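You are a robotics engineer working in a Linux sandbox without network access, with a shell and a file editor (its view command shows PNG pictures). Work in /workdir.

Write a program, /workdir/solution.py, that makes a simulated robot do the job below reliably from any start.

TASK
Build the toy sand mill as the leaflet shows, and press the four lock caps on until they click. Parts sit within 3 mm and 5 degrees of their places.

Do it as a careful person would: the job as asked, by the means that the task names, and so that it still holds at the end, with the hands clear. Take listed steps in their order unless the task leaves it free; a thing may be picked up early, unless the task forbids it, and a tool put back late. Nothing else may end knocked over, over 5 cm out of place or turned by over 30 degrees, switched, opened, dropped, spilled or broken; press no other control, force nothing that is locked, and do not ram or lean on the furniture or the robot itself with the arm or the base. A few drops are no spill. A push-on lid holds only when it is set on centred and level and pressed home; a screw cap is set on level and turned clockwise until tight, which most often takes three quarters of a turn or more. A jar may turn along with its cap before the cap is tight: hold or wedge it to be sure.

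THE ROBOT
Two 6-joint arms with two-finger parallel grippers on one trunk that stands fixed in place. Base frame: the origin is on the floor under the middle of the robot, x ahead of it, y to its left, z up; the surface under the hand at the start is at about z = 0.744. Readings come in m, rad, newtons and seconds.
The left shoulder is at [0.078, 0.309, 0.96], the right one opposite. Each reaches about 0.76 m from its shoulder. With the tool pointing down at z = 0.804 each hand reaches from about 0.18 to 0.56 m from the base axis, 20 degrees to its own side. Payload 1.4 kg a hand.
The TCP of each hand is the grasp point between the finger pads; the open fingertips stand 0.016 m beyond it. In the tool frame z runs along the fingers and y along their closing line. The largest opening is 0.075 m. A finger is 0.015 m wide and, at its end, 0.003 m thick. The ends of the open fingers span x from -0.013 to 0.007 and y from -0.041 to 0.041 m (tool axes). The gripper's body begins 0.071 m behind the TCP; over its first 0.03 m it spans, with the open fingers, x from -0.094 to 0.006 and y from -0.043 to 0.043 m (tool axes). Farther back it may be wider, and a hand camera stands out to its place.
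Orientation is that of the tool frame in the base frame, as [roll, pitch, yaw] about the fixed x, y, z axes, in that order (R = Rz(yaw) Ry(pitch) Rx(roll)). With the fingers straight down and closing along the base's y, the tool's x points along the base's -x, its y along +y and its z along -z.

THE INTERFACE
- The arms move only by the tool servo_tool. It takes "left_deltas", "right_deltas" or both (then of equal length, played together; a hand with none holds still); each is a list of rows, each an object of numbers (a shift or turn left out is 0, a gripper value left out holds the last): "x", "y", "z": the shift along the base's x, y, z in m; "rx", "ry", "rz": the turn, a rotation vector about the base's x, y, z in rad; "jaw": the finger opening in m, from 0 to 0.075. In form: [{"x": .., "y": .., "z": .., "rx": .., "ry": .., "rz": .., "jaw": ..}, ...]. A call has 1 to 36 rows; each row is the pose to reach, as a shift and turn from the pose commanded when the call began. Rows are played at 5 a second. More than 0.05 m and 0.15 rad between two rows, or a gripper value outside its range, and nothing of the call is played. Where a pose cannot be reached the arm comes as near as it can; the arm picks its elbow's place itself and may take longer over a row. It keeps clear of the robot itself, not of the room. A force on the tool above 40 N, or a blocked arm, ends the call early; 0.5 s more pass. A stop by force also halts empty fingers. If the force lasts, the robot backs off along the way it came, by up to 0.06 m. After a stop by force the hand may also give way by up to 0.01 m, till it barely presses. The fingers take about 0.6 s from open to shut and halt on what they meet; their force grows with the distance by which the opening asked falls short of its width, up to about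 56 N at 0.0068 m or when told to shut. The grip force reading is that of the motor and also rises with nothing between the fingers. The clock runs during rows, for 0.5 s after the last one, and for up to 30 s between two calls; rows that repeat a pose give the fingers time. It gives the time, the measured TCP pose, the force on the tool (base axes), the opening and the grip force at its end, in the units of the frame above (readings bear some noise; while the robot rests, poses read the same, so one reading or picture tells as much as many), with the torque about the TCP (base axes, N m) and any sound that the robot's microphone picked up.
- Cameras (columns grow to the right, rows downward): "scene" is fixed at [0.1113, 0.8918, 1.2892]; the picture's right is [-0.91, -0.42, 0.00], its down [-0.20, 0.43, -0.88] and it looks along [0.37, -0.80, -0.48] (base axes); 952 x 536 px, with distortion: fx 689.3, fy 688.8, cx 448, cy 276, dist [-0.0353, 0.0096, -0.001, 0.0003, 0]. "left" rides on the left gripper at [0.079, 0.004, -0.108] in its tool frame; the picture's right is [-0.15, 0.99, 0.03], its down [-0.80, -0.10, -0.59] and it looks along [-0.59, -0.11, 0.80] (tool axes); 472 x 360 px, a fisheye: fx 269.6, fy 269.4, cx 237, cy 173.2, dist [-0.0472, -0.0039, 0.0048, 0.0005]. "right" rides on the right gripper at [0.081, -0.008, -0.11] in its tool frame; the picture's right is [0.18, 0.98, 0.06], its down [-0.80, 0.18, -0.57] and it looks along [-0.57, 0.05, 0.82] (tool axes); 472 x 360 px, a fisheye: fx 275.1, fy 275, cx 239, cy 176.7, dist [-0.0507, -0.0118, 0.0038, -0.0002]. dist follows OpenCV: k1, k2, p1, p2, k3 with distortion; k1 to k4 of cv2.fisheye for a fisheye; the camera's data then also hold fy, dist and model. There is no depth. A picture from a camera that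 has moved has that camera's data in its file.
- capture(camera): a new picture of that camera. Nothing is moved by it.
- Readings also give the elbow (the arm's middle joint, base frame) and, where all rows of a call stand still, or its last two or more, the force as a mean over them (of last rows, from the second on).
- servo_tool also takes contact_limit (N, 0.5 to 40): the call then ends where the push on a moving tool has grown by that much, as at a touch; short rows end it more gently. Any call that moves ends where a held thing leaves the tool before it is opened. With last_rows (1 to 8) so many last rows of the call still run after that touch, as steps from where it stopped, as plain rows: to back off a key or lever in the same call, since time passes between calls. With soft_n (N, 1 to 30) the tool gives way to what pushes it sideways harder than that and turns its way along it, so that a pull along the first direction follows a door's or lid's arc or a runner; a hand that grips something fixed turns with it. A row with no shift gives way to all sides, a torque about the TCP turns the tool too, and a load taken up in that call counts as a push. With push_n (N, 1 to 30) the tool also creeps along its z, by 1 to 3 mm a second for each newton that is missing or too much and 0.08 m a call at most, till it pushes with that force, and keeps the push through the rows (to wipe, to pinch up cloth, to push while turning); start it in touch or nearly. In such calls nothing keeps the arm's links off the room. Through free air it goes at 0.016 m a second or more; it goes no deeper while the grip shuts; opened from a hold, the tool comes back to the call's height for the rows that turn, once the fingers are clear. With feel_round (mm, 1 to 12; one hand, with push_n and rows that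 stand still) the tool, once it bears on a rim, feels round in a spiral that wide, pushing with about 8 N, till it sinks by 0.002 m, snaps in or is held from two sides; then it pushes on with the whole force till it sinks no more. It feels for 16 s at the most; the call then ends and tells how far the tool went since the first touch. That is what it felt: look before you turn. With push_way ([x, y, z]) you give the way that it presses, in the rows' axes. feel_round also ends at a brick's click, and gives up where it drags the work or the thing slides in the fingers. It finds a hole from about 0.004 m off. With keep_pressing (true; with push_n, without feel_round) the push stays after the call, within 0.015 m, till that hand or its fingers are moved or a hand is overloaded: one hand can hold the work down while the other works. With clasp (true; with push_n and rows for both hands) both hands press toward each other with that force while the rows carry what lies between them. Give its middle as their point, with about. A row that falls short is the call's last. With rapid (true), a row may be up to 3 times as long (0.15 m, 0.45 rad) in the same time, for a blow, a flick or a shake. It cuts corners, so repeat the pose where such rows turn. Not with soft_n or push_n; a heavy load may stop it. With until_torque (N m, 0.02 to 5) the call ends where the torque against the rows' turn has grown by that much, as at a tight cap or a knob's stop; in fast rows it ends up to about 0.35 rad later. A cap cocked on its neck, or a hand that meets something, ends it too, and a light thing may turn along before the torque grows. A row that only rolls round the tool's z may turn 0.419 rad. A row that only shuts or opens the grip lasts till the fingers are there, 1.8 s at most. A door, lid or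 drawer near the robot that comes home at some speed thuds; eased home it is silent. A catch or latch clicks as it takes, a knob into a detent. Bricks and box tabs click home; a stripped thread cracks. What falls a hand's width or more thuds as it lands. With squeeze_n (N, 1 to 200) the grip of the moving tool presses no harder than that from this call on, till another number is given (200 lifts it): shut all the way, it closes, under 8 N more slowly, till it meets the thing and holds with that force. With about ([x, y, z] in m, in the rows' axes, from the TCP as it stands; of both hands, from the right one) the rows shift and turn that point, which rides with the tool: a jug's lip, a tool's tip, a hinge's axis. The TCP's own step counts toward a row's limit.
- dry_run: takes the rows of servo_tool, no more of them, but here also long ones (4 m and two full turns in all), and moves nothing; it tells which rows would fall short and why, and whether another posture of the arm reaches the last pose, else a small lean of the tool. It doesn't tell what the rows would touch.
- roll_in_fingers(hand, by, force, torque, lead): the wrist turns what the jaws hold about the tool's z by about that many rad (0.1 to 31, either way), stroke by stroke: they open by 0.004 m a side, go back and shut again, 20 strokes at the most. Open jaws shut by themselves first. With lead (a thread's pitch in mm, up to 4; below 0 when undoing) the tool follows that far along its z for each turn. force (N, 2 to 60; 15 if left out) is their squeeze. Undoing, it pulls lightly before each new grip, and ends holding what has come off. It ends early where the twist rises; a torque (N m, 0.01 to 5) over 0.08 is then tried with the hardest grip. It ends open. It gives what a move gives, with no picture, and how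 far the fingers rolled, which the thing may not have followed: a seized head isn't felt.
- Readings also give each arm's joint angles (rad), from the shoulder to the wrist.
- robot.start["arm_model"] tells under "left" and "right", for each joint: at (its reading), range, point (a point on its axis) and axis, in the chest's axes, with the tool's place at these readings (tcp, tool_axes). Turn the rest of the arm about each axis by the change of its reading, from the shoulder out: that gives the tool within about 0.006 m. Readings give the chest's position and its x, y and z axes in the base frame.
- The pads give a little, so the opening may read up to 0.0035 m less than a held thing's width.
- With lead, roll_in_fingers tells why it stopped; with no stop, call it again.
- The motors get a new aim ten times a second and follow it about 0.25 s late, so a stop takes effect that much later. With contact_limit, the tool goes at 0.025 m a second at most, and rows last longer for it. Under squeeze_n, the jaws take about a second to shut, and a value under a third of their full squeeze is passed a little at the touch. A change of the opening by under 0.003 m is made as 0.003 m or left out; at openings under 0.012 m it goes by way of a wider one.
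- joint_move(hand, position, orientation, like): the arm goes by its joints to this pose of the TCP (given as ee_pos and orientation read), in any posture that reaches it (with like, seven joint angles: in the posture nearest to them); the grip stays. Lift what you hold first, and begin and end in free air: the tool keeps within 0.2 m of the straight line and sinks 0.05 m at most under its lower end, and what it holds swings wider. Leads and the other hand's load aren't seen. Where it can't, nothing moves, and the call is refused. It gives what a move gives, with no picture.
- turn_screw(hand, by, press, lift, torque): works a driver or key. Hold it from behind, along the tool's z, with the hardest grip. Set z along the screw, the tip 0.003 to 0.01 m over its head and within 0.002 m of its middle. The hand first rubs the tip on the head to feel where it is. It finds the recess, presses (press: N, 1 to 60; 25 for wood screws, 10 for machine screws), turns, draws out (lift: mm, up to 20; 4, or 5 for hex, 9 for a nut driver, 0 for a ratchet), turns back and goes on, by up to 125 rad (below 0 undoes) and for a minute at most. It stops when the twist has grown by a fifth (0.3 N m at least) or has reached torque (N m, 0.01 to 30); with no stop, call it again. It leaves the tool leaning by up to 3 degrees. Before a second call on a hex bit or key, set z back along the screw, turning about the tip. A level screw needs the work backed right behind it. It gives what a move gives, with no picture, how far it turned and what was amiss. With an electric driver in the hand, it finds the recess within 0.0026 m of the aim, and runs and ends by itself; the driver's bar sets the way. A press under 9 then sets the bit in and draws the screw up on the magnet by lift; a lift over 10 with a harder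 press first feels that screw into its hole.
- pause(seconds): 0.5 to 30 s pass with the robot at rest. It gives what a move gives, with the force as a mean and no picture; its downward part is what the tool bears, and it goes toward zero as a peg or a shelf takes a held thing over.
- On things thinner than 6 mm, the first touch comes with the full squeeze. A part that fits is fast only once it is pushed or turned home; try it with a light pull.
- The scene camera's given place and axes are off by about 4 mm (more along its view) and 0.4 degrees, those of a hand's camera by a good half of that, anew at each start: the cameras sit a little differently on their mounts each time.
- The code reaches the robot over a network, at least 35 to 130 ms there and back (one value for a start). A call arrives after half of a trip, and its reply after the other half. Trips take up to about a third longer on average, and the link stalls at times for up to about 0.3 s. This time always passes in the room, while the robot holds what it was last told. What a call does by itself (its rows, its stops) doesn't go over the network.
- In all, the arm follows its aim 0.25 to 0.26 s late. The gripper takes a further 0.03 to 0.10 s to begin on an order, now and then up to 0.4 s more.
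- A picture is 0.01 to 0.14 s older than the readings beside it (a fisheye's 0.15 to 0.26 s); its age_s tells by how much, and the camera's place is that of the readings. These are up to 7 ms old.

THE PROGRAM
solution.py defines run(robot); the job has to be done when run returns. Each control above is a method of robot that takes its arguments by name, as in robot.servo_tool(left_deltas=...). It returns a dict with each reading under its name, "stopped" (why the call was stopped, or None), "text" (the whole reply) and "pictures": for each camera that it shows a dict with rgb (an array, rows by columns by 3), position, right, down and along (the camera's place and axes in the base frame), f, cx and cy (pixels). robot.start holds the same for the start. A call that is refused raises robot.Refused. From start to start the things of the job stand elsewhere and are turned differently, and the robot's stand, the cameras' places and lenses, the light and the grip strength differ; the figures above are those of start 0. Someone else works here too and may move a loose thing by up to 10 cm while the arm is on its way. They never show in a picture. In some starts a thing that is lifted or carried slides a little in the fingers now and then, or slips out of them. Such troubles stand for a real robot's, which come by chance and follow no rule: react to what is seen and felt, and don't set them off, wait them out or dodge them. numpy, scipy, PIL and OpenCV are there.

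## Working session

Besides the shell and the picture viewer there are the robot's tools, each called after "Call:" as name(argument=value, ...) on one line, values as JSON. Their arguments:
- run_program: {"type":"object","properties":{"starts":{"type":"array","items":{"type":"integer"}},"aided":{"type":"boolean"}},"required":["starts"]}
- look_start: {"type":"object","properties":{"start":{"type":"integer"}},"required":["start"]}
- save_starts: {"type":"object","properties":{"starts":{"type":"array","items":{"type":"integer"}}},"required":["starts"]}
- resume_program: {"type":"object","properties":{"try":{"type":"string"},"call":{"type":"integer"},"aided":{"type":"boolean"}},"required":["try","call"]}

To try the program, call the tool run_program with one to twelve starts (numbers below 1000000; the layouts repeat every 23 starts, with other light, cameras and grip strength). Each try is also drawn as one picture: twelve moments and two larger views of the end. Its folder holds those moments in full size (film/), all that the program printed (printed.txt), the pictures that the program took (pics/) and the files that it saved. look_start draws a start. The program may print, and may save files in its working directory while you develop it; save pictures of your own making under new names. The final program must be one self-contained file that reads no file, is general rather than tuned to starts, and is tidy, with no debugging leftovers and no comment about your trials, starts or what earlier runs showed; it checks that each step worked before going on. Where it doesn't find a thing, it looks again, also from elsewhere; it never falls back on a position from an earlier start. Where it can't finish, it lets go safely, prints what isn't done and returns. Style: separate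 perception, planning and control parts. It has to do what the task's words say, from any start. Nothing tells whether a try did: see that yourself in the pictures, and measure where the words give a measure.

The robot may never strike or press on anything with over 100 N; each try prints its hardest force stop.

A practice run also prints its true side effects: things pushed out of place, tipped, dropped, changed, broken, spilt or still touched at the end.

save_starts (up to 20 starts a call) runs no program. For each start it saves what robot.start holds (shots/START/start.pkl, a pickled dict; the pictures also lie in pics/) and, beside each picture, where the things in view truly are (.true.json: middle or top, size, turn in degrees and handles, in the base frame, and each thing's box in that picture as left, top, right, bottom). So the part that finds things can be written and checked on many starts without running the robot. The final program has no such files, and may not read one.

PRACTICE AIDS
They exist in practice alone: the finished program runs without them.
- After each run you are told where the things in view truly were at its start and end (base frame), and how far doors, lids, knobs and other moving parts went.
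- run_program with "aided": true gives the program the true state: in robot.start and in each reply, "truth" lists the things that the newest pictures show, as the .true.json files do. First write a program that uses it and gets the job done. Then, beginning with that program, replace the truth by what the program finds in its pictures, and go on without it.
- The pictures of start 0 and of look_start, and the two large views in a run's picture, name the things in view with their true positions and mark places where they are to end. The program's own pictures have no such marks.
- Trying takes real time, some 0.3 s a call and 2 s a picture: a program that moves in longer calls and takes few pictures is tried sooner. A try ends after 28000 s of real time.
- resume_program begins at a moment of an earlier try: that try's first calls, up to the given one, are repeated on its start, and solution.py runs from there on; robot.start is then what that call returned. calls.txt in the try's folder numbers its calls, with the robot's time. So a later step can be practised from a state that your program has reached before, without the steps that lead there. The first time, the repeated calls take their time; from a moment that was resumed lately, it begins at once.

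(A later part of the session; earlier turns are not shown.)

```bash
cd /workdir && sed -n 270,528p src/e_plan.py; cat src/f_control.py
```

```text
        self.own = Obstacles(world, [(part, np.eye(4))])
        self.rooms, self.fits = {}, {}
        if part.holder in HANDS:
            T = inverse(part.node.guess().T)
            hold = Hold(T, world.postures[part.holder].gap + PAD_GIVE, 0.0, EZ, T)
            self.hands, self.options, self.fits[T.tobytes()] = [part.holder], [hold], True
        else:
            self.hands, self.options = HANDS, holds(part.kind, self.T[2, :3], world.scale)

    @property
    def upright(self):
        return lean_of(self.part.kind, self.T) < 0.4

    def effort(self, hand, tools, weight=1.0):
        """The cost of reaching a stack of tool poses from above. It grows near limits, with odd tilts, and as the
        arm stretches, which makes fine moves unsure."""
        arm = self.world.arms[hand]
        q = arm.true_joints(tools)
        slack = np.minimum(arm.slack(q), arm.slack(arm.true_joints(pose(0.025 * weight * EZ) @ tools)) + 0.02)
        tilt = np.degrees(np.arctan2(-tools[..., 2, 0], -tools[..., 2, 2]))
        cost = (np.maximum(0.35 - slack, 0) / 0.2) ** 2 + weight * ((tilt - 20) / 22) ** 2 + 0.1 * q[..., 5] ** 2
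        cost += 0.5 * q[..., 4] ** 2 + 2 * np.maximum(q[..., 2] - 2.3, 0) + 0.4 * np.maximum(1.3 - q[..., 2], 0)
        cost += (0.2 + weight) * (np.maximum(1.05 - q[..., 2], 0) / 0.3) ** 2
        return np.where(slack > 0.06, cost, np.inf)

    def squeeze(self, hand, hold, place, slack):
        """The cost of how narrow it is around the arm with this hold on the part at this pose."""
        if hold.seated.tobytes() not in self.fits:
            fingers = self.own.finger_room(hold.seated, hold.opening(0.005)) + 0.0015 * (hold.width == 0)
            self.fits[hold.seated.tobytes()] = fingers > 0.0005 and self.own.distance(SHAPES["palm"], hold.seated) > 0.002
        tool, opening = place @ hold.T, hold.opening(slack)
        if not self.fits[hold.seated.tobytes()] or self.others.finger_height(tool, opening) < 0.001:
            return np.inf
        key = (hand, slack, (tool.round(4) + 0.0).tobytes())
        if key not in self.rooms:
            room = np.inf
            for lift in (0.004, 0.022, 0.045):
                if room > 0.002:
                    room = min(room, self.others.room(hand, shifted(tool, lift * EZ), opening))
            self.rooms[key] = room
        room = self.rooms[key]
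        return (max(0.01 - room, 0) / 0.004) ** 2 if room > 0.002 else np.inf

    def best_holds(self, hands, options, places, count):
        """Each hand's cheapest holds that work at all places, as (cost, hand, hold, which alternative pose).
        A place is (its alternative poses, finger slack, weight)."""
        tools = [poses[:, None] @ np.reshape([hold.T for hold in options], (-1, 4, 4)) for poses, _, _ in places]
        best = []
        for hand in hands:
            found = []
            bound = sum(self.effort(hand, t, weight) + weight * np.array([hold.cost for hold in options])
                        for t, (_, _, weight) in zip(tools, places))
            for variant, index in zip(*np.unravel_index(np.argsort(bound, axis=None), bound.shape)):
                cost = bound[variant, index]
                if cost >= (found[-1][0] if len(found) == count else np.inf):
                    break
                for poses, slack, _ in places:
                    if cost < np.inf:
                        cost += self.squeeze(hand, options[index], poses[variant % len(poses)], slack)
                if cost < np.inf:
                    found = sorted(found + [(cost, hand, options[index], variant)], key=lambda f: f[0])[:count]
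            best += found
        return sorted(best, key=lambda f: f[0])

    def picks(self, count, options=None, places=()):
        """The best holds where the part is that also work at some further places."""
        options = self.options if options is None else options
        if self.part.holder not in HANDS:
            places = [(self.T[None], PICK_SLACK, 0.3), *places]
        return self.best_holds(self.hands, options, places, count) if places else [(0, self.hands[0], options[0], 0)]

    def endings(self, T):
        """The best holds for fitting the part at this pose."""
        options = [hold for hold in holds(self.part.kind, EZ, self.world.scale) if hold.cost < 5]
        return self.best_holds(HANDS, options, [(T[None], RELEASE_SLACK, 1.0)], 4)

    def to_seat(self, T, spots, regrip):
        """The first move of the cheapest way to this pose: straight there, or by a new grip on the way."""
        goals, options = T @ symmetries(self.part.kind), [hold for hold in self.options if hold.cost < 5]
        moves = [Move(cost + 99 * regrip, self.part, hand, hold, goals[variant], "fit")
                 for cost, hand, hold, variant in self.picks(1, options, [(goals, RELEASE_SLACK, 1.0)])]
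        if not moves or moves[0].cost > self.RELAY_COST + 0.5:
            moves.append(self.relay(self.picks(4), self.endings(T), spots))
        return cheapest(moves)

    def right(self, spots):
        """A move that stands a fallen part up, tips it a step toward that, or lays it where that can be done."""
        kind, up = self.part.kind, self.T[2, :3]
        natural = unit(up * [1, 0, 1]) if kind in WHEELS else EZ
        axis = unit(np.cross(up + 0.01 * EY, natural))
        leans = (95,) if kind == "hopper" and up[2] < -0.5 else self.RIGHTING.get(kind, (0,))
        moves, usable = [], []
        for index, lean in enumerate(leans):
            rest = self.resting(turning(natural, EZ) @ rot(axis * math.radians(lean)))
            usable = [hold for hold in self.options if self.clears_table(rest @ hold.seated, hold)]
            move = self.relay(self.picks(8, usable), None, spots, rest[:3, :3]) if usable else None
            moves.append(move and move._replace(cost=move.cost + 0.5 * index))
        endings = [(hold.cost, hand, hold, 0) for hold in usable for hand in HANDS
                   if self.clears_table(self.T @ hold.T, hold)]
        return cheapest(moves) or self.relay(self.picks(4), endings, spots, self.T[:3, :3])

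    def drag(self):
        """A move that draws a part which is too far for a grip toward the arm."""
        options, moves = touches(self.part.kind, self.T[2, :3], self.world.scale), []
        for hand in HANDS:
            goal = shifted(self.T, self.DRAG * unit((self.world.arms[hand].kin.origin - self.T[:3, 3]) * [1, 1, 0]))
            moves.append(self.slide(goal, options, [hand]))
        return cheapest(moves)

    def slide(self, goal, options, hands):
        if self.others.distance(self.part.shape, goal, self.world.scale) < 0.008:
            return None
        places = [(self.T[None], PICK_SLACK, 0.3), (goal[None], RELEASE_SLACK, 0.3)]
        return cheapest(Move(cost, self.part, hand, hold, goal, "slide")
                        for cost, hand, hold, _ in self.best_holds(hands, options, places, 1))

    def clears_table(self, tool, hold):
        heights = [self.others.height(SHAPES[kind], tool) for kind in ("palm", "bracket")]
        return abs(tool[2, 1]) < 0.35 and min(heights + [self.others.finger_height(tool, hold.width)]) > 0.001

    def relay(self, starts, endings, spots, turn=None):
        """The cheapest move, if any, that takes the part by one of the starts and sets it down, upright or turned
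        like this, where one of the endings (None: any hold) can be taken."""
        stands, crowding = self.stands(spots, np.eye(3) if turn is None else turn)
        if not starts or not len(stands) or endings == []:
            return None
        turns = symmetries(self.part.kind)[::3 if self.part.kind in ROUND else 1] if turn is None else [np.eye(4)]
        legs = [(RELEASE_SLACK, [(cost, hand, hold._replace(T=hold.seated)) for cost, hand, hold, _ in starts]),
                (PICK_SLACK, [(cost, hand, hold._replace(T=T @ hold.T)) for cost, hand, hold, _ in endings or []
                              for T in turns])][:2 if endings else 1]
        costs = [np.array([cost + self.effort(hand, stands @ hold.T, 0.3) for cost, hand, hold in choices])
                 for _, choices in legs]
        bound, best = self.RELAY_COST + crowding + sum(leg.min(0) for leg in costs), None
        for index in np.argsort(bound)[:150]:
            cost, chosen = bound[index], [leg[:, index].argmin() for leg in costs]
            if cost >= (best.cost if best else np.inf):
                break
            for (slack, choices), choice in zip(legs, chosen):
                cost += self.squeeze(*choices[choice][1:], stands[index], slack)
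            best = cheapest([best, Move(cost, self.part, *starts[chosen[0]][1:3], stands[index], "relay")])
        return best

    def resting(self, turn):
        """The pose in which the part, turned like this, touches the table with its middle over the origin."""
        shape, scale = self.part.shape, self.world.scale
        x, y, _ = turn @ shape.centre * scale
        return pose([-x, -y, self.world.table_height - (shape.corners @ turn[2]).min() * scale], turn)

    def stands(self, spots, turn):
        """Poses in which the part could be set on the table, and the cost of their nearness to other things."""
        rest = self.resting(turn)
        radius = np.hypot(*apply(rest, self.part.shape.corners * self.world.scale).T[:2]).max()
        spots = spots[spots[:, 2] > radius + 0.015, :2]
        gaps = cKDTree(self.others.points[:, :2]).query(spots)[0] - radius
        spots, gaps = spots[gaps > 0.012], gaps[gaps > 0.012]
        to_mill = np.linalg.norm(spots - self.world.where(self.world.base)[:2, 3], axis=1)
        crowding = np.maximum(0.045 - gaps, 0) * 20 + np.maximum(0.16 + radius - to_mill, 0) * 10 + to_mill
        yaws = np.array([pose(turn=rot(EZ * yaw)) @ rest for yaw in np.radians(np.arange(0, 360, 20))])
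        stands = np.tile(yaws, (len(spots), 1, 1, 1))
        stands[..., :2, 3] += spots[:, None]
        return stands.reshape(-1, 4, 4), np.repeat(crowding, len(yaws))


def cheapest(moves):
    return min((move for move in moves if move and move.cost < np.inf), key=lambda move: move.cost, default=None)


class Foreman:
    """Chooses the next move: what has to be done ahead for later steps first, then the leaflet's next step."""

    BASE_SHIFT, BASE_TURN = 0.035, math.radians(22)

    def __init__(self, world, seats, spots):
        self.world, self.seats, self.spots = world, seats, spots
        self.helped, self.base_origin = collections.Counter(), None

    def next_move(self, seat, regrip):
        world, scene = self.world, self.world.scene()
        held = [part for part, _ in scene if part.holder in HANDS]
        if not held:
            move = self.base_move() or self.early_move()
            if move is not None:
                self.helped[move.part] += 1
                return move
        planners = [Planner(world, part, scene) for part in held or self.loose() if part.kind == seat.kind]
        planners = [planner for planner in planners if planner.part.holder is world.base] or planners
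        return cheapest(planner.to_seat(seat.actual(world), self.spots, regrip) if held or planner.upright
                        else planner.right(self.spots) for planner in planners)

    def loose(self):
        return [part for part in self.world.known() if not part.built]

    def future(self, base):
        """The steps to come with the base at this pose: each one's part, goal and the mill as it stands by then."""
        world, loose = self.world, self.loose()
        carry = base @ inverse(world.where(world.base))
        mill = [(part, carry @ T) for part, T in world.scene() if part.built]
        for seat in self.seats:
            part = next((part for part in loose if part.kind == seat.kind), None)
            if seat.part is None and part is not None:
                loose.remove(part)
                yield part, carry @ seat.nominal(world), mill
                mill = mill + [(part, carry @ seat.nominal(world))]

    def base_move(self):
        """Slide the bare base a little if some seat is hard or impossible to reach."""
        world, base = self.world, self.world.base
        if any(part.holder is base for part in world.known()) or self.helped[base] >= 3:
            return None

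        def hardest(T):
            return max(min([ending[0] for ending in Planner(world, part, mill).endings(goal)], default=99)
                       for part, goal, mill in self.future(T))

        origin = self.base_origin = world.where(base) if self.base_origin is None else self.base_origin
        now, planner, moves = hardest(world.where(base)), Planner(world, base, world.scene()), []
        for hand, share, turn in itertools.product(HANDS, (1, 0), (-1, 0, 1)) if now > 5 else ():
            way = unit((world.arms[hand].kin.origin - origin[:3, 3]) * [1, 1, 0])
            goal = moved(origin, np.r_[way * share * self.BASE_SHIFT, EZ * turn * self.BASE_TURN])
            move = planner.slide(goal, planner.options, HANDS)
            moves.append(move and move._replace(cost=hardest(goal) + 0.1 * move.cost))
        return cheapest(move for move in moves if move and move.cost < now - 1)

    def early_move(self):
        """Fetch a part that couldn't be taken when its turn comes."""
        steps = list(self.future(self.world.where(self.world.base)))
        for index, (part, _, mill) in enumerate(steps):
            waiting = [(other, self.world.where(other)) for other, _, _ in steps[index:] if other.kind != part.kind]
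            if not Planner(self.world, part, mill + waiting).picks(1):
                move = self.fetch(part, steps, self.spots, 2)
                if move is not None and self.helped[move.part] < 8:
                    return move
        return None

    def fetch(self, part, steps, spots, depth):
        """Bring a part to a handy place, or else take away something that is in the way of that."""
        world, scene = self.world, self.world.scene()
        goal, mill = next((goal, mill) for other, goal, mill in steps if other is part)
        planner, alone = Planner(world, part, scene), Planner(world, part, steps[0][2])
        if planner.picks(1):
            if not planner.upright:
                return planner.right(spots)
            return Planner(world, part, scene + mill).relay(planner.picks(4), Planner(world, part, mill).endings(goal), spots)
        wish = cheapest(Move(cost, part, hand, hold, alone.T, "relay") for cost, hand, hold, _ in alone.picks(1))
        if wish is None and planner.drag():
            return planner.drag()
        wish = wish or alone.drag()
        if wish is None or not depth:
            return None
        lane = np.linspace(alone.T[:2, 3], world.arms[wish.hand].kin.origin[:2], 30)[:12]
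        spots = spots[cKDTree(lane).query(spots[:, :2])[0] > 0.12]
        for other, _, _ in steps:
            obstacle = Obstacles(world, [(other, world.where(other))])
            room = min(min(obstacle.room(wish.hand, shifted(T @ wish.hold.T, 0.004 * EZ), wish.hold.opening(PICK_SLACK)),
                           obstacle.distance(part.shape, T, world.scale) - 0.006) for T in (alone.T, wish.goal))
            move = self.fetch(other, steps, spots, depth - 1) if other is not part and room <= 0.002 else None
            if move is not None:
                return move
        return None


# ======================================================================================
# Control: moving soft, sticky arms
# ======================================================================================

class Setback(Exception):
    """Something didn't go as planned."""


class Arm:
    """Moves one arm. Each joint's command leads it by the lag that its friction causes, which is learnt."""

    STIFFNESS = np.array([80.0, 80.0, 80.0, 10.0, 10.0, 10.0])
    LAG_PER_TORQUE = np.array([0, 2.1, 2.1, 5, 5, 0]) * 0.001
    SCATTER = np.array([2, 2.4, 3.2, 3.1, 3.1, 2.7]) * 0.001

    def __init__(self, rig, hand):
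        self.rig, self.hand, self.model = rig, hand, rig.world.arms[hand]
        self.kin, start = self.model.kin, rig.robot.start
        self.commanded, self.joints = read_pose(start, hand), self.kin.joints(start)
        self.friction, self.bias, self.lessons = np.array([8, 6, 8, 13, 14, 14]) * 0.001, np.zeros(6), np.zeros(6)
        self.way, self.stuck, self.gripping = np.zeros(6), np.zeros(6), False
        self.read(start)

    def read(self, reply):
        joints = self.kin.joints(reply)
        travel = joints - self.joints
        self.way = np.clip(self.way + np.sign(travel) * np.maximum(np.abs(travel) - 0.001, 0) / 0.002, -1, 1)
        self.joints, self.gap = joints, reply[self.hand + "_finger_gap"]
        self.force = np.array(reply.get(self.hand + "_mean force") or reply[self.hand + "_force"])
        return Posture(joints, self.way, self.gap, self.gripping)

    @property
    def tool(self):
        return self.model.tool(self.joints, self.way).T

    def lead(self, q, way):
        return self.bias + way * (self.friction + self.LAG_PER_TORQUE * np.abs(self.model.weight_torques(q)))

    def play(self, aims, jaw=None, **options):
        """Command these joint angles in turn."""
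        poses, last = [self.commanded], self.kin.inverse(self.commanded)
        for aim in np.clip(aims, self.kin.LOW, self.kin.HIGH):
            step = difference(self.kin.forward(aim), poses[-1])
            count = int(max(np.linalg.norm(step[:3]) / 0.044, np.linalg.norm(step[3:]) / 0.135)) + 1
            poses += [self.kin.forward(q) for q in np.linspace(last, aim, count + 1)[1:]]
            last = aim
        for first in range(1, len(poses), 36):
            batch = poses[first:first + 36]
            rows = [dict(zip(("x", "y", "z", "rx", "ry", "rz"), difference(T, self.commanded).tolist())) for T in batch]
            if jaw is not None and not self.gripping:
                rows = [dict(row, jaw=float(min(jaw, WIDEST))) for row in rows]
            reply = self.rig.robot.servo_tool(**{self.hand + "_deltas": rows}, **options)
            clicked = self.rig.read(reply)
            self.commanded = read_pose(reply, self.hand) if reply["stopped"] else batch[-1]
            if reply["stopped"] and not clicked:
                raise Setback(reply["stopped"])

    def follow(self, path, jaw=None, free=True):
        """Take the joints along these angles. A move through free air teaches the friction."""
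        aims, way, turned_at, last = [], np.zeros(6), self.joints, self.joints
        for q in path:
            new_way = np.where(np.abs(q - last) > 1e-5, np.sign(q - last), way)
            turned_at, way = np.where(new_way != way, last, turned_at), new_way
            aims += [last + 0.8 * self.lead(last, way)] * (not aims) + [q + self.lead(q, way)]
            last = q
        begin = self.joints
        self.play(aims[:-1] + [aims[-1] + self.stuck * (self.stuck * way > 0)] * 2, jaw)
        still = free * (np.abs(last - begin) > 0.001) * (np.abs(self.joints - begin) < 0.4 * np.abs(last - begin))
        self.stuck = still * way * np.clip(self.stuck * way + 0.6 * self.SCATTER, 0.6 * self.SCATTER, 0.008)
        taught = free * (np.abs(last - turned_at) > 0.012)
        self.lessons += taught
        lesson = taught * np.clip(last - self.joints, -0.01, 0.01) * np.maximum(1 / (self.lessons + 3), 0.1)
        self.bias, self.friction = self.bias + lesson, self.friction + 0.7 * lesson * way

    def travel_to(self, q, jaw=None):
        """Go to these joint angles over everything, and ease in at the end."""
        path = [self.joints] + route(self.rig.world, self.hand, q, max(self.gap, jaw or 0))
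        first = [path[0] + share * (path[1] - path[0]) for share in (0.15, 0.45)] * (len(path) > 2)
        self.follow(first + path[1:-1] + [q + share * (path[-2] - q) for share in (0.45, 0.15, 0)], jaw)

    def travel(self, T, jaw=None):
        self.travel_to(self.model.joints_for(T), jaw)

    def bearing(self, q, force, focus):
        """How far the commands have to lead the joints for a point on the tool to press down with this force."""
        return -force * self.kin.jacobian(self.model.corrected(q, self.way)[0], focus)[2] / self.STIFFNESS

    def yielding(self, focus):
        """How far a point on the tool gives way for each newton that pushes it up."""
        return -self.kin.jacobian(self.joints, focus)[:3] @ self.bearing(self.joints, 1.0, focus)

    def glide(self, T, pace=0.008, free=True, force=0.0):
        """Go straight and slowly to a near pose; with a force, the fingertips press down on the way."""
        start, step = self.tool, difference(T, self.tool)
        count = int(max(np.linalg.norm(step[:3]) / pace, np.linalg.norm(step[3:]) / 0.04)) + 2
        path = [self.model.joints_for(moved(start, step * share)) for share in np.linspace(0, 1, count + 1)]
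        end = self.model.joints_for(T, np.sign(path[-1] - path[-2]))
        blend = np.linspace(self.joints - path[0], end - path[-1], count + 1)
        self.follow([q + self.bearing(q, force, TIP_LENGTH * MM * EZ) for q in (path + blend)[1:]], free=free)

    def miss(self, T, focus):
        """Shift of a point on the tool, and turn, that are still needed to reach a pose."""
        return difference(T @ pose(focus), self.tool @ pose(focus))

    def nudge(self, T, focus, weights, free=True):
        """A small, exact move. Every joint that moves adds scatter, so only the joints that pay are used."""
        error, best = self.miss(T, focus), (np.inf, None)
        J = self.kin.jacobian(self.joints, focus) * weights[:, None]
        noise = (J ** 2).sum(0) * self.SCATTER ** 2
        for used in map(np.array, itertools.product((0, 1), repeat=6)):
            solve = np.linalg.solve((J * used).T @ (J * used) + 1e-5 * np.eye(6), (J * used).T)
            rest = J @ solve @ (error * weights) - error * weights
            if used.any():
                best = min(best, (rest @ rest + noise @ used, solve), key=lambda b: b[0])
        start, q = self.kin.forward(self.joints) @ pose(focus), self.joints
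        for _ in range(3):
            q = q + best[1] @ (difference(moved(start, error), self.kin.forward(q) @ pose(focus)) * weights)
        if self.kin.slack(q) < 0.03 or np.abs(q - self.joints).max() > 0.3:
            q = self.model.joints_for(T)
        self.follow(np.linspace(self.joints, q, int(np.linalg.norm(error[:3]) / 0.004) + 3)[1:], free=free)

    def settle(self, T, focus, weights, tolerance, free=True):
        """Nudge until the weighted miss is within the tolerance."""
        for _ in range(4):
            if np.linalg.norm(self.miss(T, focus) * weights) < tolerance:
                break
            self.nudge(T, focus, weights, free)
            dbg("     settle", self.miss(T, focus) * 1000)  # dev

    def press(self, force, focus, sink):
        """Press down through a point on the tool, and ease off. The force is plumb once that has sunk this far."""
        q = self.kin.inverse(shifted(self.kin.forward(self.joints), -sink * EZ))
        twists = np.outer([0.25, 0.5, 0.75, 1, 1, 1, 1, 0.6, 0.3, 0.1], self.bearing(q, force, focus))
        self.play([q + twist + self.lead(q, 0.7 * np.tanh(twist / 0.01)) for twist in twists])

    def grip(self):
        self.play([self.joints + self.bias] * 5, 0.0)
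        self.gripping = True

    def open(self, opening):
        self.gripping = False
        self.play([self.joints + self.bias] * 3, opening)


class Rig:
    """The robot's arms and cameras, tied to the world model."""

    def __init__(self, robot):
        self.robot, self.world, self.clicks = robot, World(robot.start), 0
        self.arms = {hand: Arm(self, hand) for hand in HANDS}
        self.read(robot.start)
        self.first_pictures = [Picture(hand, robot.start["pictures"][hand], self.world.postures) for hand in HANDS]

    def read(self, reply):
        """Take in a reply. Tells whether something clicked home."""
        self.world.advance({hand: arm.read(reply) for hand, arm in self.arms.items()})
        clicked = any(sound in str(reply.get("heard")) for sound in ("click", "snap"))
        self.clicks += clicked
        return clicked

    def snap(self, camera):
        return Picture(camera, self.robot.capture(camera=camera)["pictures"][camera], self.world.postures)
```

```bash
cd /workdir && cat src/g_task.py src/h_run.py
```

```text
# ======================================================================================
# The job: looking around
# ======================================================================================

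class Scout:
    """Takes the cameras where they are needed, with one arm over the table at a time."""

    # Azimuth toward the robot's middle, reach, tilt and height of the tool.
    SURVEY = ((0.1, 0.26, 0.1, 0.24), (0.75, 0.28, 0.15, 0.24), (0.65, 0.42, 0.6, 0.24), (0.1, 0.4, 0.6, 0.24),
              (-0.5, 0.38, 0.5, 0.24))
    SEARCH = [(azimuth, reach, tilt, 0.29) for azimuth in (-1.0, -0.45, 0.1, 0.65, 1.1)
              for reach, tilt in ((0.22, 0.2), (0.44, 0.65))][:-1]
    PARKED = (-1.45, 0.2, 0.15, 0.27)

    def __init__(self, rig):
        self.rig, self.world = rig, rig.world
        self.parked, self.absences = set(), collections.Counter()

    def lookout(self, hand, azimuth, reach, tilt, height):
        yaw = rot(EZ * azimuth * (-1 if hand == "left" else 1))
        position = self.rig.arms[hand].kin.origin * [1, 1, 0] + yaw @ [reach, 0, self.world.table_height + height]
        return pose(position, yaw @ rot(EY * (math.pi - tilt)))

    def go(self, hand, lookout):
        arm = self.rig.arms[hand]
        arm.travel_to(arm.kin.inverse(self.lookout(hand, *lookout)), WIDEST)

    def park(self, hand):
        if hand not in self.parked:
            self.go(hand, self.PARKED)
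            self.parked.add(hand)

    def take_arm(self, hand):
        self.park(HANDS[hand == "left"])
        self.parked.discard(hand)
        return self.rig.arms[hand]

    def snap_from(self, hand, lookout):
        self.take_arm(hand)
        self.go(hand, lookout)
        return self.rig.snap(hand)

    def near_views(self, spot, distance):
        """A hand's picture of a spot and one of the scene; then the same from another side."""
        for hand, T in viewpoints(self.world, spot, distance, self.parked):
            self.take_arm(hand).travel(T, WIDEST)
            yield [self.rig.snap(hand), self.rig.snap("scene")]

    def survey(self):
        """Map the parts and calibrate the arms. Gives the spots of the table top."""
        world, rig = self.world, self.rig
        pictures = list(rig.first_pictures)
        for lookouts in (self.SURVEY, self.SEARCH):
            pictures += [self.snap_from(hand, lookout) for hand in HANDS for lookout in lookouts]
            self.park(HANDS[-1])
            pictures.insert(0, rig.snap("scene"))
            make_map(world, pictures)
            for picture in pictures: dbg_picture(rig, picture, [])  # dev
            dbg("missing", [p.kind for p in world.parts if not p.known], "scale %.4f" % world.scale)  # dev
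            if world.base.known:
                return Finder(world, pictures).table_top()
        raise Setback("the mill base isn't to be seen")

    def watch(self, cameras, parts):
        """Update the world from new pictures, and make sure that these parts are there."""
        pictures = [self.rig.snap(camera) for camera in cameras]
        lost = next(track(self.world, pictures, parts), None)
        for picture in pictures: dbg_picture(self.rig, picture, parts)  # dev
        for part, (count, share) in pictures[0].matches.items():
            if part.holder is None and not part.built and count >= 20:
                self.absences[part] = (self.absences[part] + 1) * (share < 0.15)
                part.known = self.absences[part] < 2
                if not part.known: dbg("   ABSENT", part.kind)  # dev
        if lost is not None:
            lost.known = False
            raise Setback(f"the {NAMES[lost.kind]} isn't where it was")

    def review(self, parts):
        """Look from two sides at where these parts were last. Gives those that aren't there."""
        world, verdicts = self.world, {part: [None if part.known else False] for part in parts}
        watched = [part for part in parts if part is world.base or not part.known]
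        for part in watched:
            part.known = True
        spots = np.array([world.where(part)[:3, 3] for part in parts])
        for pictures in self.near_views(spots.mean(0) + 0.02 * EZ, 0.15):
            list(track(world, pictures, watched))
            for picture in pictures: dbg_picture(self.rig, picture, parts)  # dev
            for part in parts:
                verdicts[part].append(shown(pictures, part))
        return [part for part in parts if False in verdicts[part] and True not in verdicts[part]]

    def examine(self, part, spot, pictures):
        """Look for a part near a spot on the table, on whichever side it lies. Adds to the pictures."""
        near = [picture for pair in self.near_views(np.r_[spot[:2], self.world.table_height], 0.13) for picture in pair]
        for picture in near:
            self.world.observe(picture)
        pictures += near
        T = Finder(self.world, near[:3] or pictures).find(part, LEANS[part.kind], 0.62)
        if T is not None:
            self.world.lay(part, T)
            for picture in near:
                self.world.observe(picture, [part])
        for picture in near: dbg_picture(self.rig, picture, [part])  # dev
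        dbg("   examined", part.kind, spot * 1000, part.known, self.world.where(part)[:3, 3] * 1000, round(self.world.where(part)[2, 2], 2))  # dev

    def search(self, part):
        """Look for a lost part from ever more places, beginning where it last was."""
        world, pictures = self.world, [self.rig.snap("scene")]
        world.observe(pictures[0])
        examined = [world.where(part)[:3, 3]]

        def detour(hand, lookout):
            aim = apply(self.lookout(hand, *lookout), [-0.05, 0, 0.3])
            return np.linalg.norm((aim - examined[0])[:2]) + 0.15 * (hand in self.parked)

        self.examine(part, examined[0], pictures)
        lookouts, self.absences[part] = list(itertools.product(HANDS, self.SEARCH)), 0
        while lookouts:
            T = world.where(part) if part.known else Finder(world, pictures).find(part, LEANS[part.kind], 0.55)
            if T is not None and np.linalg.norm((examined - T[:3, 3])[:, :2], axis=1).min() > 0.08 and len(examined) < 5:
                part.known = False
                examined.append(T[:3, 3])
                self.examine(part, T[:3, 3], pictures)
            if part.known:
                return
            lookouts.sort(key=lambda choice: -detour(*choice))
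            pictures.append(self.snap_from(*lookouts.pop()))
            world.observe(pictures[-1])
            dbg_picture(self.rig, pictures[-1], [])  # dev


# ======================================================================================
# The job: handling one part
# ======================================================================================

class Handler:
    """Picks up, slides, sets down and fits parts, and checks each of these."""

    EMPTY_GAP, DRAG_FORCE, LEE = 0.0004, 5.0, 0.0006
    DITHER = np.array([(0, 0, 0), (0, 0, 0), (0, 1, 0), (0, -1, 0), (1, 0, 0), (-1, 0, 0)]) * 0.0012
    FORCES = {"cap": (6, 14, 22, 30, 36), "short": (5, 10), "tall": (5, 10), "deck": (4, 8), "big": (3,), "small": (3,)}
    PADS = 0.01 * EZ

    def __init__(self, rig, scout):
        self.rig, self.world, self.scout = rig, rig.world, scout
        self.low_arm, self.picked_at = None, None

    def reach_for(self, arm, part, hold):
        """Bring the fingers to a hold, guided by the hand's camera."""
        target = lambda lift: self.world.where(part) @ shifted(hold.T, lift * hold.way)
        planned = target(0)
        arm.travel(target(0.045), hold.opening(PICK_SLACK))
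        self.scout.watch([arm.hand], [part])
        if apart(target(0), planned) > 0.008:
            raise Setback(f"the {NAMES[part.kind]} has moved")
        self.low_arm = arm
        arm.glide(target(0.002))
        self.scout.watch([arm.hand], [part])
        dbg("   seen", arm.miss(target(0), self.PADS) * 1000)  # dev
        if np.linalg.norm(arm.miss(target(0), self.PADS)[:3]) > 0.012:
            raise Setback(f"the fingers don't get to the {NAMES[part.kind]}")
        arm.settle(target(0), self.PADS, np.array([1, 1, 1.3, 0.04, 0.04, 0.03]), 0.0016)

    def grasp(self, arm, part, hold):
        self.picked_at = arm.tool
        arm.grip()
        dbg("   gap %.1f of %.1f" % (arm.gap * 1000, hold.width * 1000))  # dev
        if arm.gap < self.EMPTY_GAP or abs(arm.gap + PAD_GIVE - hold.width) > 0.004:
            part.known = False
            raise Setback(f"the fingers missed the {NAMES[part.kind]}")

    def pick(self, arm, part, hold):
        self.reach_for(arm, part, hold)
        aimed = self.world.where(part) @ hold.T
        self.grasp(arm, part, hold)
        across = arm.tool[:3, 1]
        centred = shifted(aimed, across * (across @ (arm.tool - aimed)[:3, 3]))
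        self.world.attach(part, arm.hand, centred @ inverse(hold.seated), pivot=self.PADS)
        self.rise(0.03)
        before = part.node.guess().T  # dev
        self.scout.watch([arm.hand, "scene"], [part])
        dbg("   in hand", difference(part.node.guess().T, before) * 1000, "gap %.1f" % (arm.gap * 1000))  # dev
        if apart(inverse(part.node.guess().T), hold.seated) > 0.009:
            raise Setback(f"the {NAMES[part.kind]} has shifted in the fingers")

    def slide(self, arm, part, hold, goal):
        """Move a part over the table, gripped or under the fingertips."""
        world = self.world
        self.reach_for(arm, part, hold)
        if hold.width:
            self.grasp(arm, part, hold)
        in_hand = inverse(arm.tool) @ world.where(part)
        arm.glide(goal @ inverse(in_hand), 0.004, free=False, force=0 if hold.width else self.DRAG_FORCE)
        world.lay(part, pose((arm.tool @ in_hand)[:3, 3], goal[:3, :3]), 4.0)
        if hold.width:
            arm.open(hold.opening(RELEASE_SLACK))
        self.rise()
        self.scout.watch([arm.hand, "scene"], [part])
        dbg("   slid", difference(world.where(part), goal) * 1000)  # dev

    def lower_and_open(self, arm, T):
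        if np.linalg.norm((T - arm.tool)[:3, 3]) > 0.01:
            arm.travel(shifted(T, 0.025 * EZ))
            self.low_arm = arm
            arm.glide(T, 0.005, free=False)
        self.low_arm = arm
        arm.open(arm.gap + PAD_GIVE + RELEASE_SLACK)

    def set_down(self, arm, part, goal):
        """A part that is let go leaning tips by itself, and has to be found anew."""
        world = self.world
        self.lower_and_open(arm, shifted(goal @ inverse(part.node.guess().T), -0.001 * EZ))
        world.lay(part, pose(world.where(part)[:3, 3], goal[:3, :3]))
        part.known = lean_of(part.kind, goal) < 0.05
        self.rise()
        if part.known:
            self.scout.watch([arm.hand], [part])

    def fit(self, arm, part, seat, turn):
        """Put the held part into its seat and let go. Tells whether it went in."""
        world = self.world
        watched = [part, world.base] + [below.part for below, _ in seat.anchors]
        watch = lambda: self.scout.watch([arm.hand, "scene"], watched)
        target = lambda offset: seat.actual(world) @ pose(offset) @ turn @ inverse(part.node.guess().T)
        arm.travel(target((seat.entry + 0.025) * EZ))
        planned = target(0 * EZ)
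        for dither in self.DITHER:
            watch()
            if apart(target(0 * EZ), planned) > 0.008:
                raise Setback(f"the {NAMES[part.kind]} or its seat has shifted")
            self.low_arm = arm
            aim = dither + self.lee(arm, part) @ seat.actual(world)[:3, :3]
            arm.glide(target(aim + (seat.entry + 0.004) * EZ))
            self.line_up(arm, part, lambda: target(aim + (seat.entry + 0.003) * EZ), watch)
            if (self.push_in(arm, part, seat, target(aim)) if part.kind in self.FORCES else
                    self.ease_in(arm, part, seat, target, aim, watch)):
                break
            arm.glide(shifted(arm.tool, 0.018 * EZ), free=False)
            self.shake(watched)
        else:
            return False
        T = world.where(part)
        if part.kind == "cap":
            seat.fill(part)
            T = seat.actual(world)
        world.attach(part, world.base, T, 2.0)
        self.shake(watched)
        arm.open(arm.gap + PAD_GIVE + RELEASE_SLACK)
        self.rise()
        watch()
        dbg("   RESULT", difference(world.where(part), seat.nominal(world) @ turn) * 1000, np.array(seat.offset(world, part)) * [1000, 1000, 57.3]); dbg_truth(self, part)  # dev
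        return True

    def lee(self, arm, part):
        """A part that lands on a pin is pushed the way that the arm yields, so it's aimed a little to the other side."""
        pinned = part.kind in FRAMES + ("deck", "cap")
        return -self.LEE * pinned * unit(arm.yielding(part.node.guess().T[:3, 3]) * [1, 1, 0])

    @staticmethod
    def gauge(part, height):
        """The held part's place on the tool, and how much its misses along and about each axis matter."""
        return part.node.guess().T[:3, 3], np.array([1, 1, height, 0.03, 0.03, 0.005 if part.kind in ROUND else 0.04])

    def line_up(self, arm, part, target, watch, free=True):
        """Correct the held part's pose until the cameras agree that it's right."""
        focus, weights = self.gauge(part, 0.3 if free else 0.5)
        for _ in range(4):
            arm.settle(target(), focus, weights, 0.0009, free)
            watch()
            dbg("   seen", arm.miss(target(), focus) * 1000)  # dev
            if np.linalg.norm(arm.miss(target(), focus) * weights) < 0.0012:
                break

    def push_in(self, arm, part, seat, home):
        """Lower the part and press. Tells whether it went home: a cap must click."""
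        (focus, weights), clicks = self.gauge(part, 0.3), self.rig.clicks
        arm.nudge(home, focus, weights, free=False)
        dbg("   in", arm.miss(home, focus) * 1000, arm.force)  # dev
        height = lambda: -arm.miss(home, focus)[2]
        clicked = lambda: part.kind == "cap" and self.rig.clicks > clicks
        for force in self.FORCES[part.kind]:
            astray = np.linalg.norm(arm.miss(home, focus)[:2]) > 0.004
            if clicked() or astray or (force > 6 and height() > seat.entry - 0.003):
                return clicked()
            arm.press(force, focus, np.clip(height(), 0, 0.004))
            dbg("   push", force, arm.miss(home, focus) * 1000, arm.force)  # dev
            if part.kind != "cap" and height() < 0.002:
                break
        return clicked() if part.kind == "cap" else height() < 0.0035

    def ease_in(self, arm, part, seat, target, aim, watch):
        """Lower a part that has play in its seat, and centre it just before it bears. Tells whether it is down."""
        focus, weights = self.gauge(part, 0.3)
        height = lambda: -arm.miss(target(aim), focus)[2]
        arm.nudge(target(aim + 0.001 * EZ), focus, weights, free=False)
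        dbg("   in", arm.miss(target(aim), focus) * 1000, arm.force)  # dev
        if height() < 0.7 * seat.entry:
            self.line_up(arm, part, lambda: target(seat.centring(self.world) + 0.001 * EZ), watch, free=False)
        return height() < 0.003

    @staticmethod
    def shake(parts):
        """Parts that have touched each other may have moved a little."""
        for part in set(parts):
            part.node.loosen(part.play() * (0.25 if part.holder is None else 0.5))

    def rise(self, height=0.04):
        """Lift the hand that is down at the work, if there is one."""
        arm, self.low_arm = self.low_arm, None
        if arm is not None:
            arm.glide(shifted(arm.tool, height * EZ), free=False)

    def put_back(self):
        """Let go of what a hand holds, at the place that it was taken from."""
        for hand, arm in self.rig.arms.items():
            if arm.gripping:
                self.lower_and_open(arm, self.picked_at if arm.gap > self.EMPTY_GAP else arm.tool)
            for part in self.world.parts:
                if part.holder == hand:
                    self.world.lose(part)
        self.rise()

    def recover(self, seat):
        """After a setback: get clear of the work, and keep only a grip that is known to be good."""
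        world = self.world
        for part in [part for part in world.parts if part.holder in HANDS]:
            arm = self.rig.arms[part.holder]
            if arm.gripping and arm.gap > self.EMPTY_GAP:
                self.rise()
                if part.known:
                    return
            elif part.kind == seat.kind and np.linalg.norm((seat.actual(world) - world.where(part))[:2, 3]) < 0.02:
                world.attach(part, world.base, seat.actual(world), 3.0)
                part.known = False
        self.put_back()


# ======================================================================================
# The job: building the mill
# ======================================================================================

class Builder:
    """Works through the leaflet, one checked move at a time."""

    MOST_ROUNDS, MOST_SETBACKS = 110, 10

    def __init__(self, robot):
        self.rig = Rig(robot)
        self.world, self.scout = self.rig.world, Scout(self.rig)
        self.handler, self.seats = Handler(self.rig, self.scout), leaflet(self.world.base)
        self.foreman, self.regrip, self.inspected = None, False, False
        self.setbacks, self.vain_searches = collections.Counter(), collections.Counter()

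    def open_seat(self):
        return next((seat for seat in self.seats if seat.part is None), None)

    def mill(self):
        return [part for part in self.world.parts if self.world.base in (part, part.holder)]

    def attempt(self, action, *arguments):
        try:
            action(*arguments)
            return True
        except (Setback, self.rig.robot.Refused) as setback:
            print("Setback:", setback)
            dbg("SETBACK", setback)  # dev
            return False

    def build(self):
        for _ in range(self.MOST_ROUNDS):
            seat = self.open_seat()
            if self.inspected or self.setbacks[seat] >= self.MOST_SETBACKS:
                return
            self.setbacks[seat] += not self.attempt(self.work_toward, seat)

    def work_toward(self, seat):
        """Do the one thing that is due to get this seat filled, or with none left, to be sure of the mill."""
        self.handler.recover(seat)
        dbg_checkpoint(self)  # dev
        if self.foreman is None:
            self.foreman = Foreman(self.world, self.seats, self.scout.survey())
        elif seat is None or not all(part.known for part in self.mill()):
            self.inspect()
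        elif self.missing(seat):
            self.search(self.missing(seat)[0])
        else:
            move, self.regrip = self.foreman.next_move(seat, self.regrip), False
            if move is None:
                self.handler.put_back()
                self.doubt(seat.kind)
                raise Setback(f"no way is seen to fit a {NAMES[seat.kind]}")
            dbg_move(self, move)  # dev
            self.carry_out(move, seat)

    def missing(self, seat):
        """Lost parts that are worth a search now: once when they get lost, and again when their turn comes."""
        busy = any(self.world.held(hand) for hand in HANDS)
        return [part for part in self.world.parts
                if not (part.known or busy) and self.vain_searches[part] < 1 + (part.kind == seat.kind)]

    def search(self, part):
        self.scout.search(part)
        self.vain_searches[part] = 0 if part.known else self.vain_searches[part] + 1

    def doubt(self, kind):
        """Have the loose parts of this kind looked at again."""
        for part in self.world.known():
            part.known = part.built or part.kind != kind

    def carry_out(self, move, seat):
        handler, part, turn = self.handler, move.part, inverse(seat.actual(self.world)) @ move.goal
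        arm = self.scout.take_arm(move.hand)
        if move.action == "slide":
            handler.slide(arm, part, move.hold, move.goal)
            return
        if part.holder != move.hand:
            handler.pick(arm, part, move.hold)
        if move.action == "relay":
            handler.set_down(arm, part, move.goal)
        elif not handler.fit(arm, part, seat, turn):
            self.regrip = True
            raise Setback(f"the {NAMES[part.kind]} doesn't go in")
        elif self.accepts(seat, part):
            seat.fill(part)
        elif not part.built:
            part.known = False
            raise Setback(f"the {NAMES[part.kind]} doesn't seem to sit right")

    def accepts(self, seat, part):
        """Whether a part sits right. The hopper has play and carries the sieve, so it gets some tries to be central."""
        central = seat.kind != "hopper" or self.setbacks[seat] > 2 or seat.offset(self.world, part)[0] < 0.002
        return central and seat.holds(self.world, part)

    def inspect(self):
        """Look the mill over. A part is taken to be gone only if nothing holds it down."""
        world = self.world
        self.handler.put_back()
        gone = self.scout.review(self.mill())
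        dbg("   INSPECT gone", [p.kind for p in gone], [(s.kind, np.array(s.offset(world, s.part)) * [1000, 1000, 57.3]) for s in self.seats if s.part])  # dev
        if world.base in gone:
            world.base.known = False
            self.scout.search(world.base)
            raise Setback("the mill base has moved")
        due = self.open_seat()
        for seat in reversed(self.seats):
            held_down = seat.kind == "cap" or any(other.part and other.spot[2] > seat.spot[2] for other in self.seats)
            if seat.part and not held_down and (seat.part in gone or not seat.holds(world, seat.part)):
                seat.part.built, seat.part = False, None
        for part in [part for part in self.mill() if not part.built]:
            if part in gone:
                world.lose(part)
            elif due is self.open_seat() and due.kind == part.kind != "cap" and self.accepts(due, part):
                due.fill(part)
        self.inspected = self.open_seat() is None

    def finish(self):
        """Let go, take the hands clear, and tell how things stand."""
        def clear_away():
            self.handler.recover(self.open_seat())
            self.handler.put_back()
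            for hand in HANDS:
                self.scout.park(hand)

        any(self.attempt(clear_away) for _ in range(3))
        undone = [NAMES[seat.kind] for seat in self.seats if seat.part is None]
        doubtful = [NAMES[seat.kind] for seat in self.seats
                    if seat.part and seat.kind != "cap" and not seat.holds(self.world, seat.part)]
        print("Not fitted: " + ", ".join(undone) if undone else "The sand mill is built, and all four caps clicked.")
        if doubtful:
            print("May not sit exactly in place: " + ", ".join(doubtful))
        dbg("NOT DONE" if undone else "DONE", undone, doubtful)  # dev


def run(robot):
    builder = Builder(robot)
    builder.build()
    builder.finish()
```

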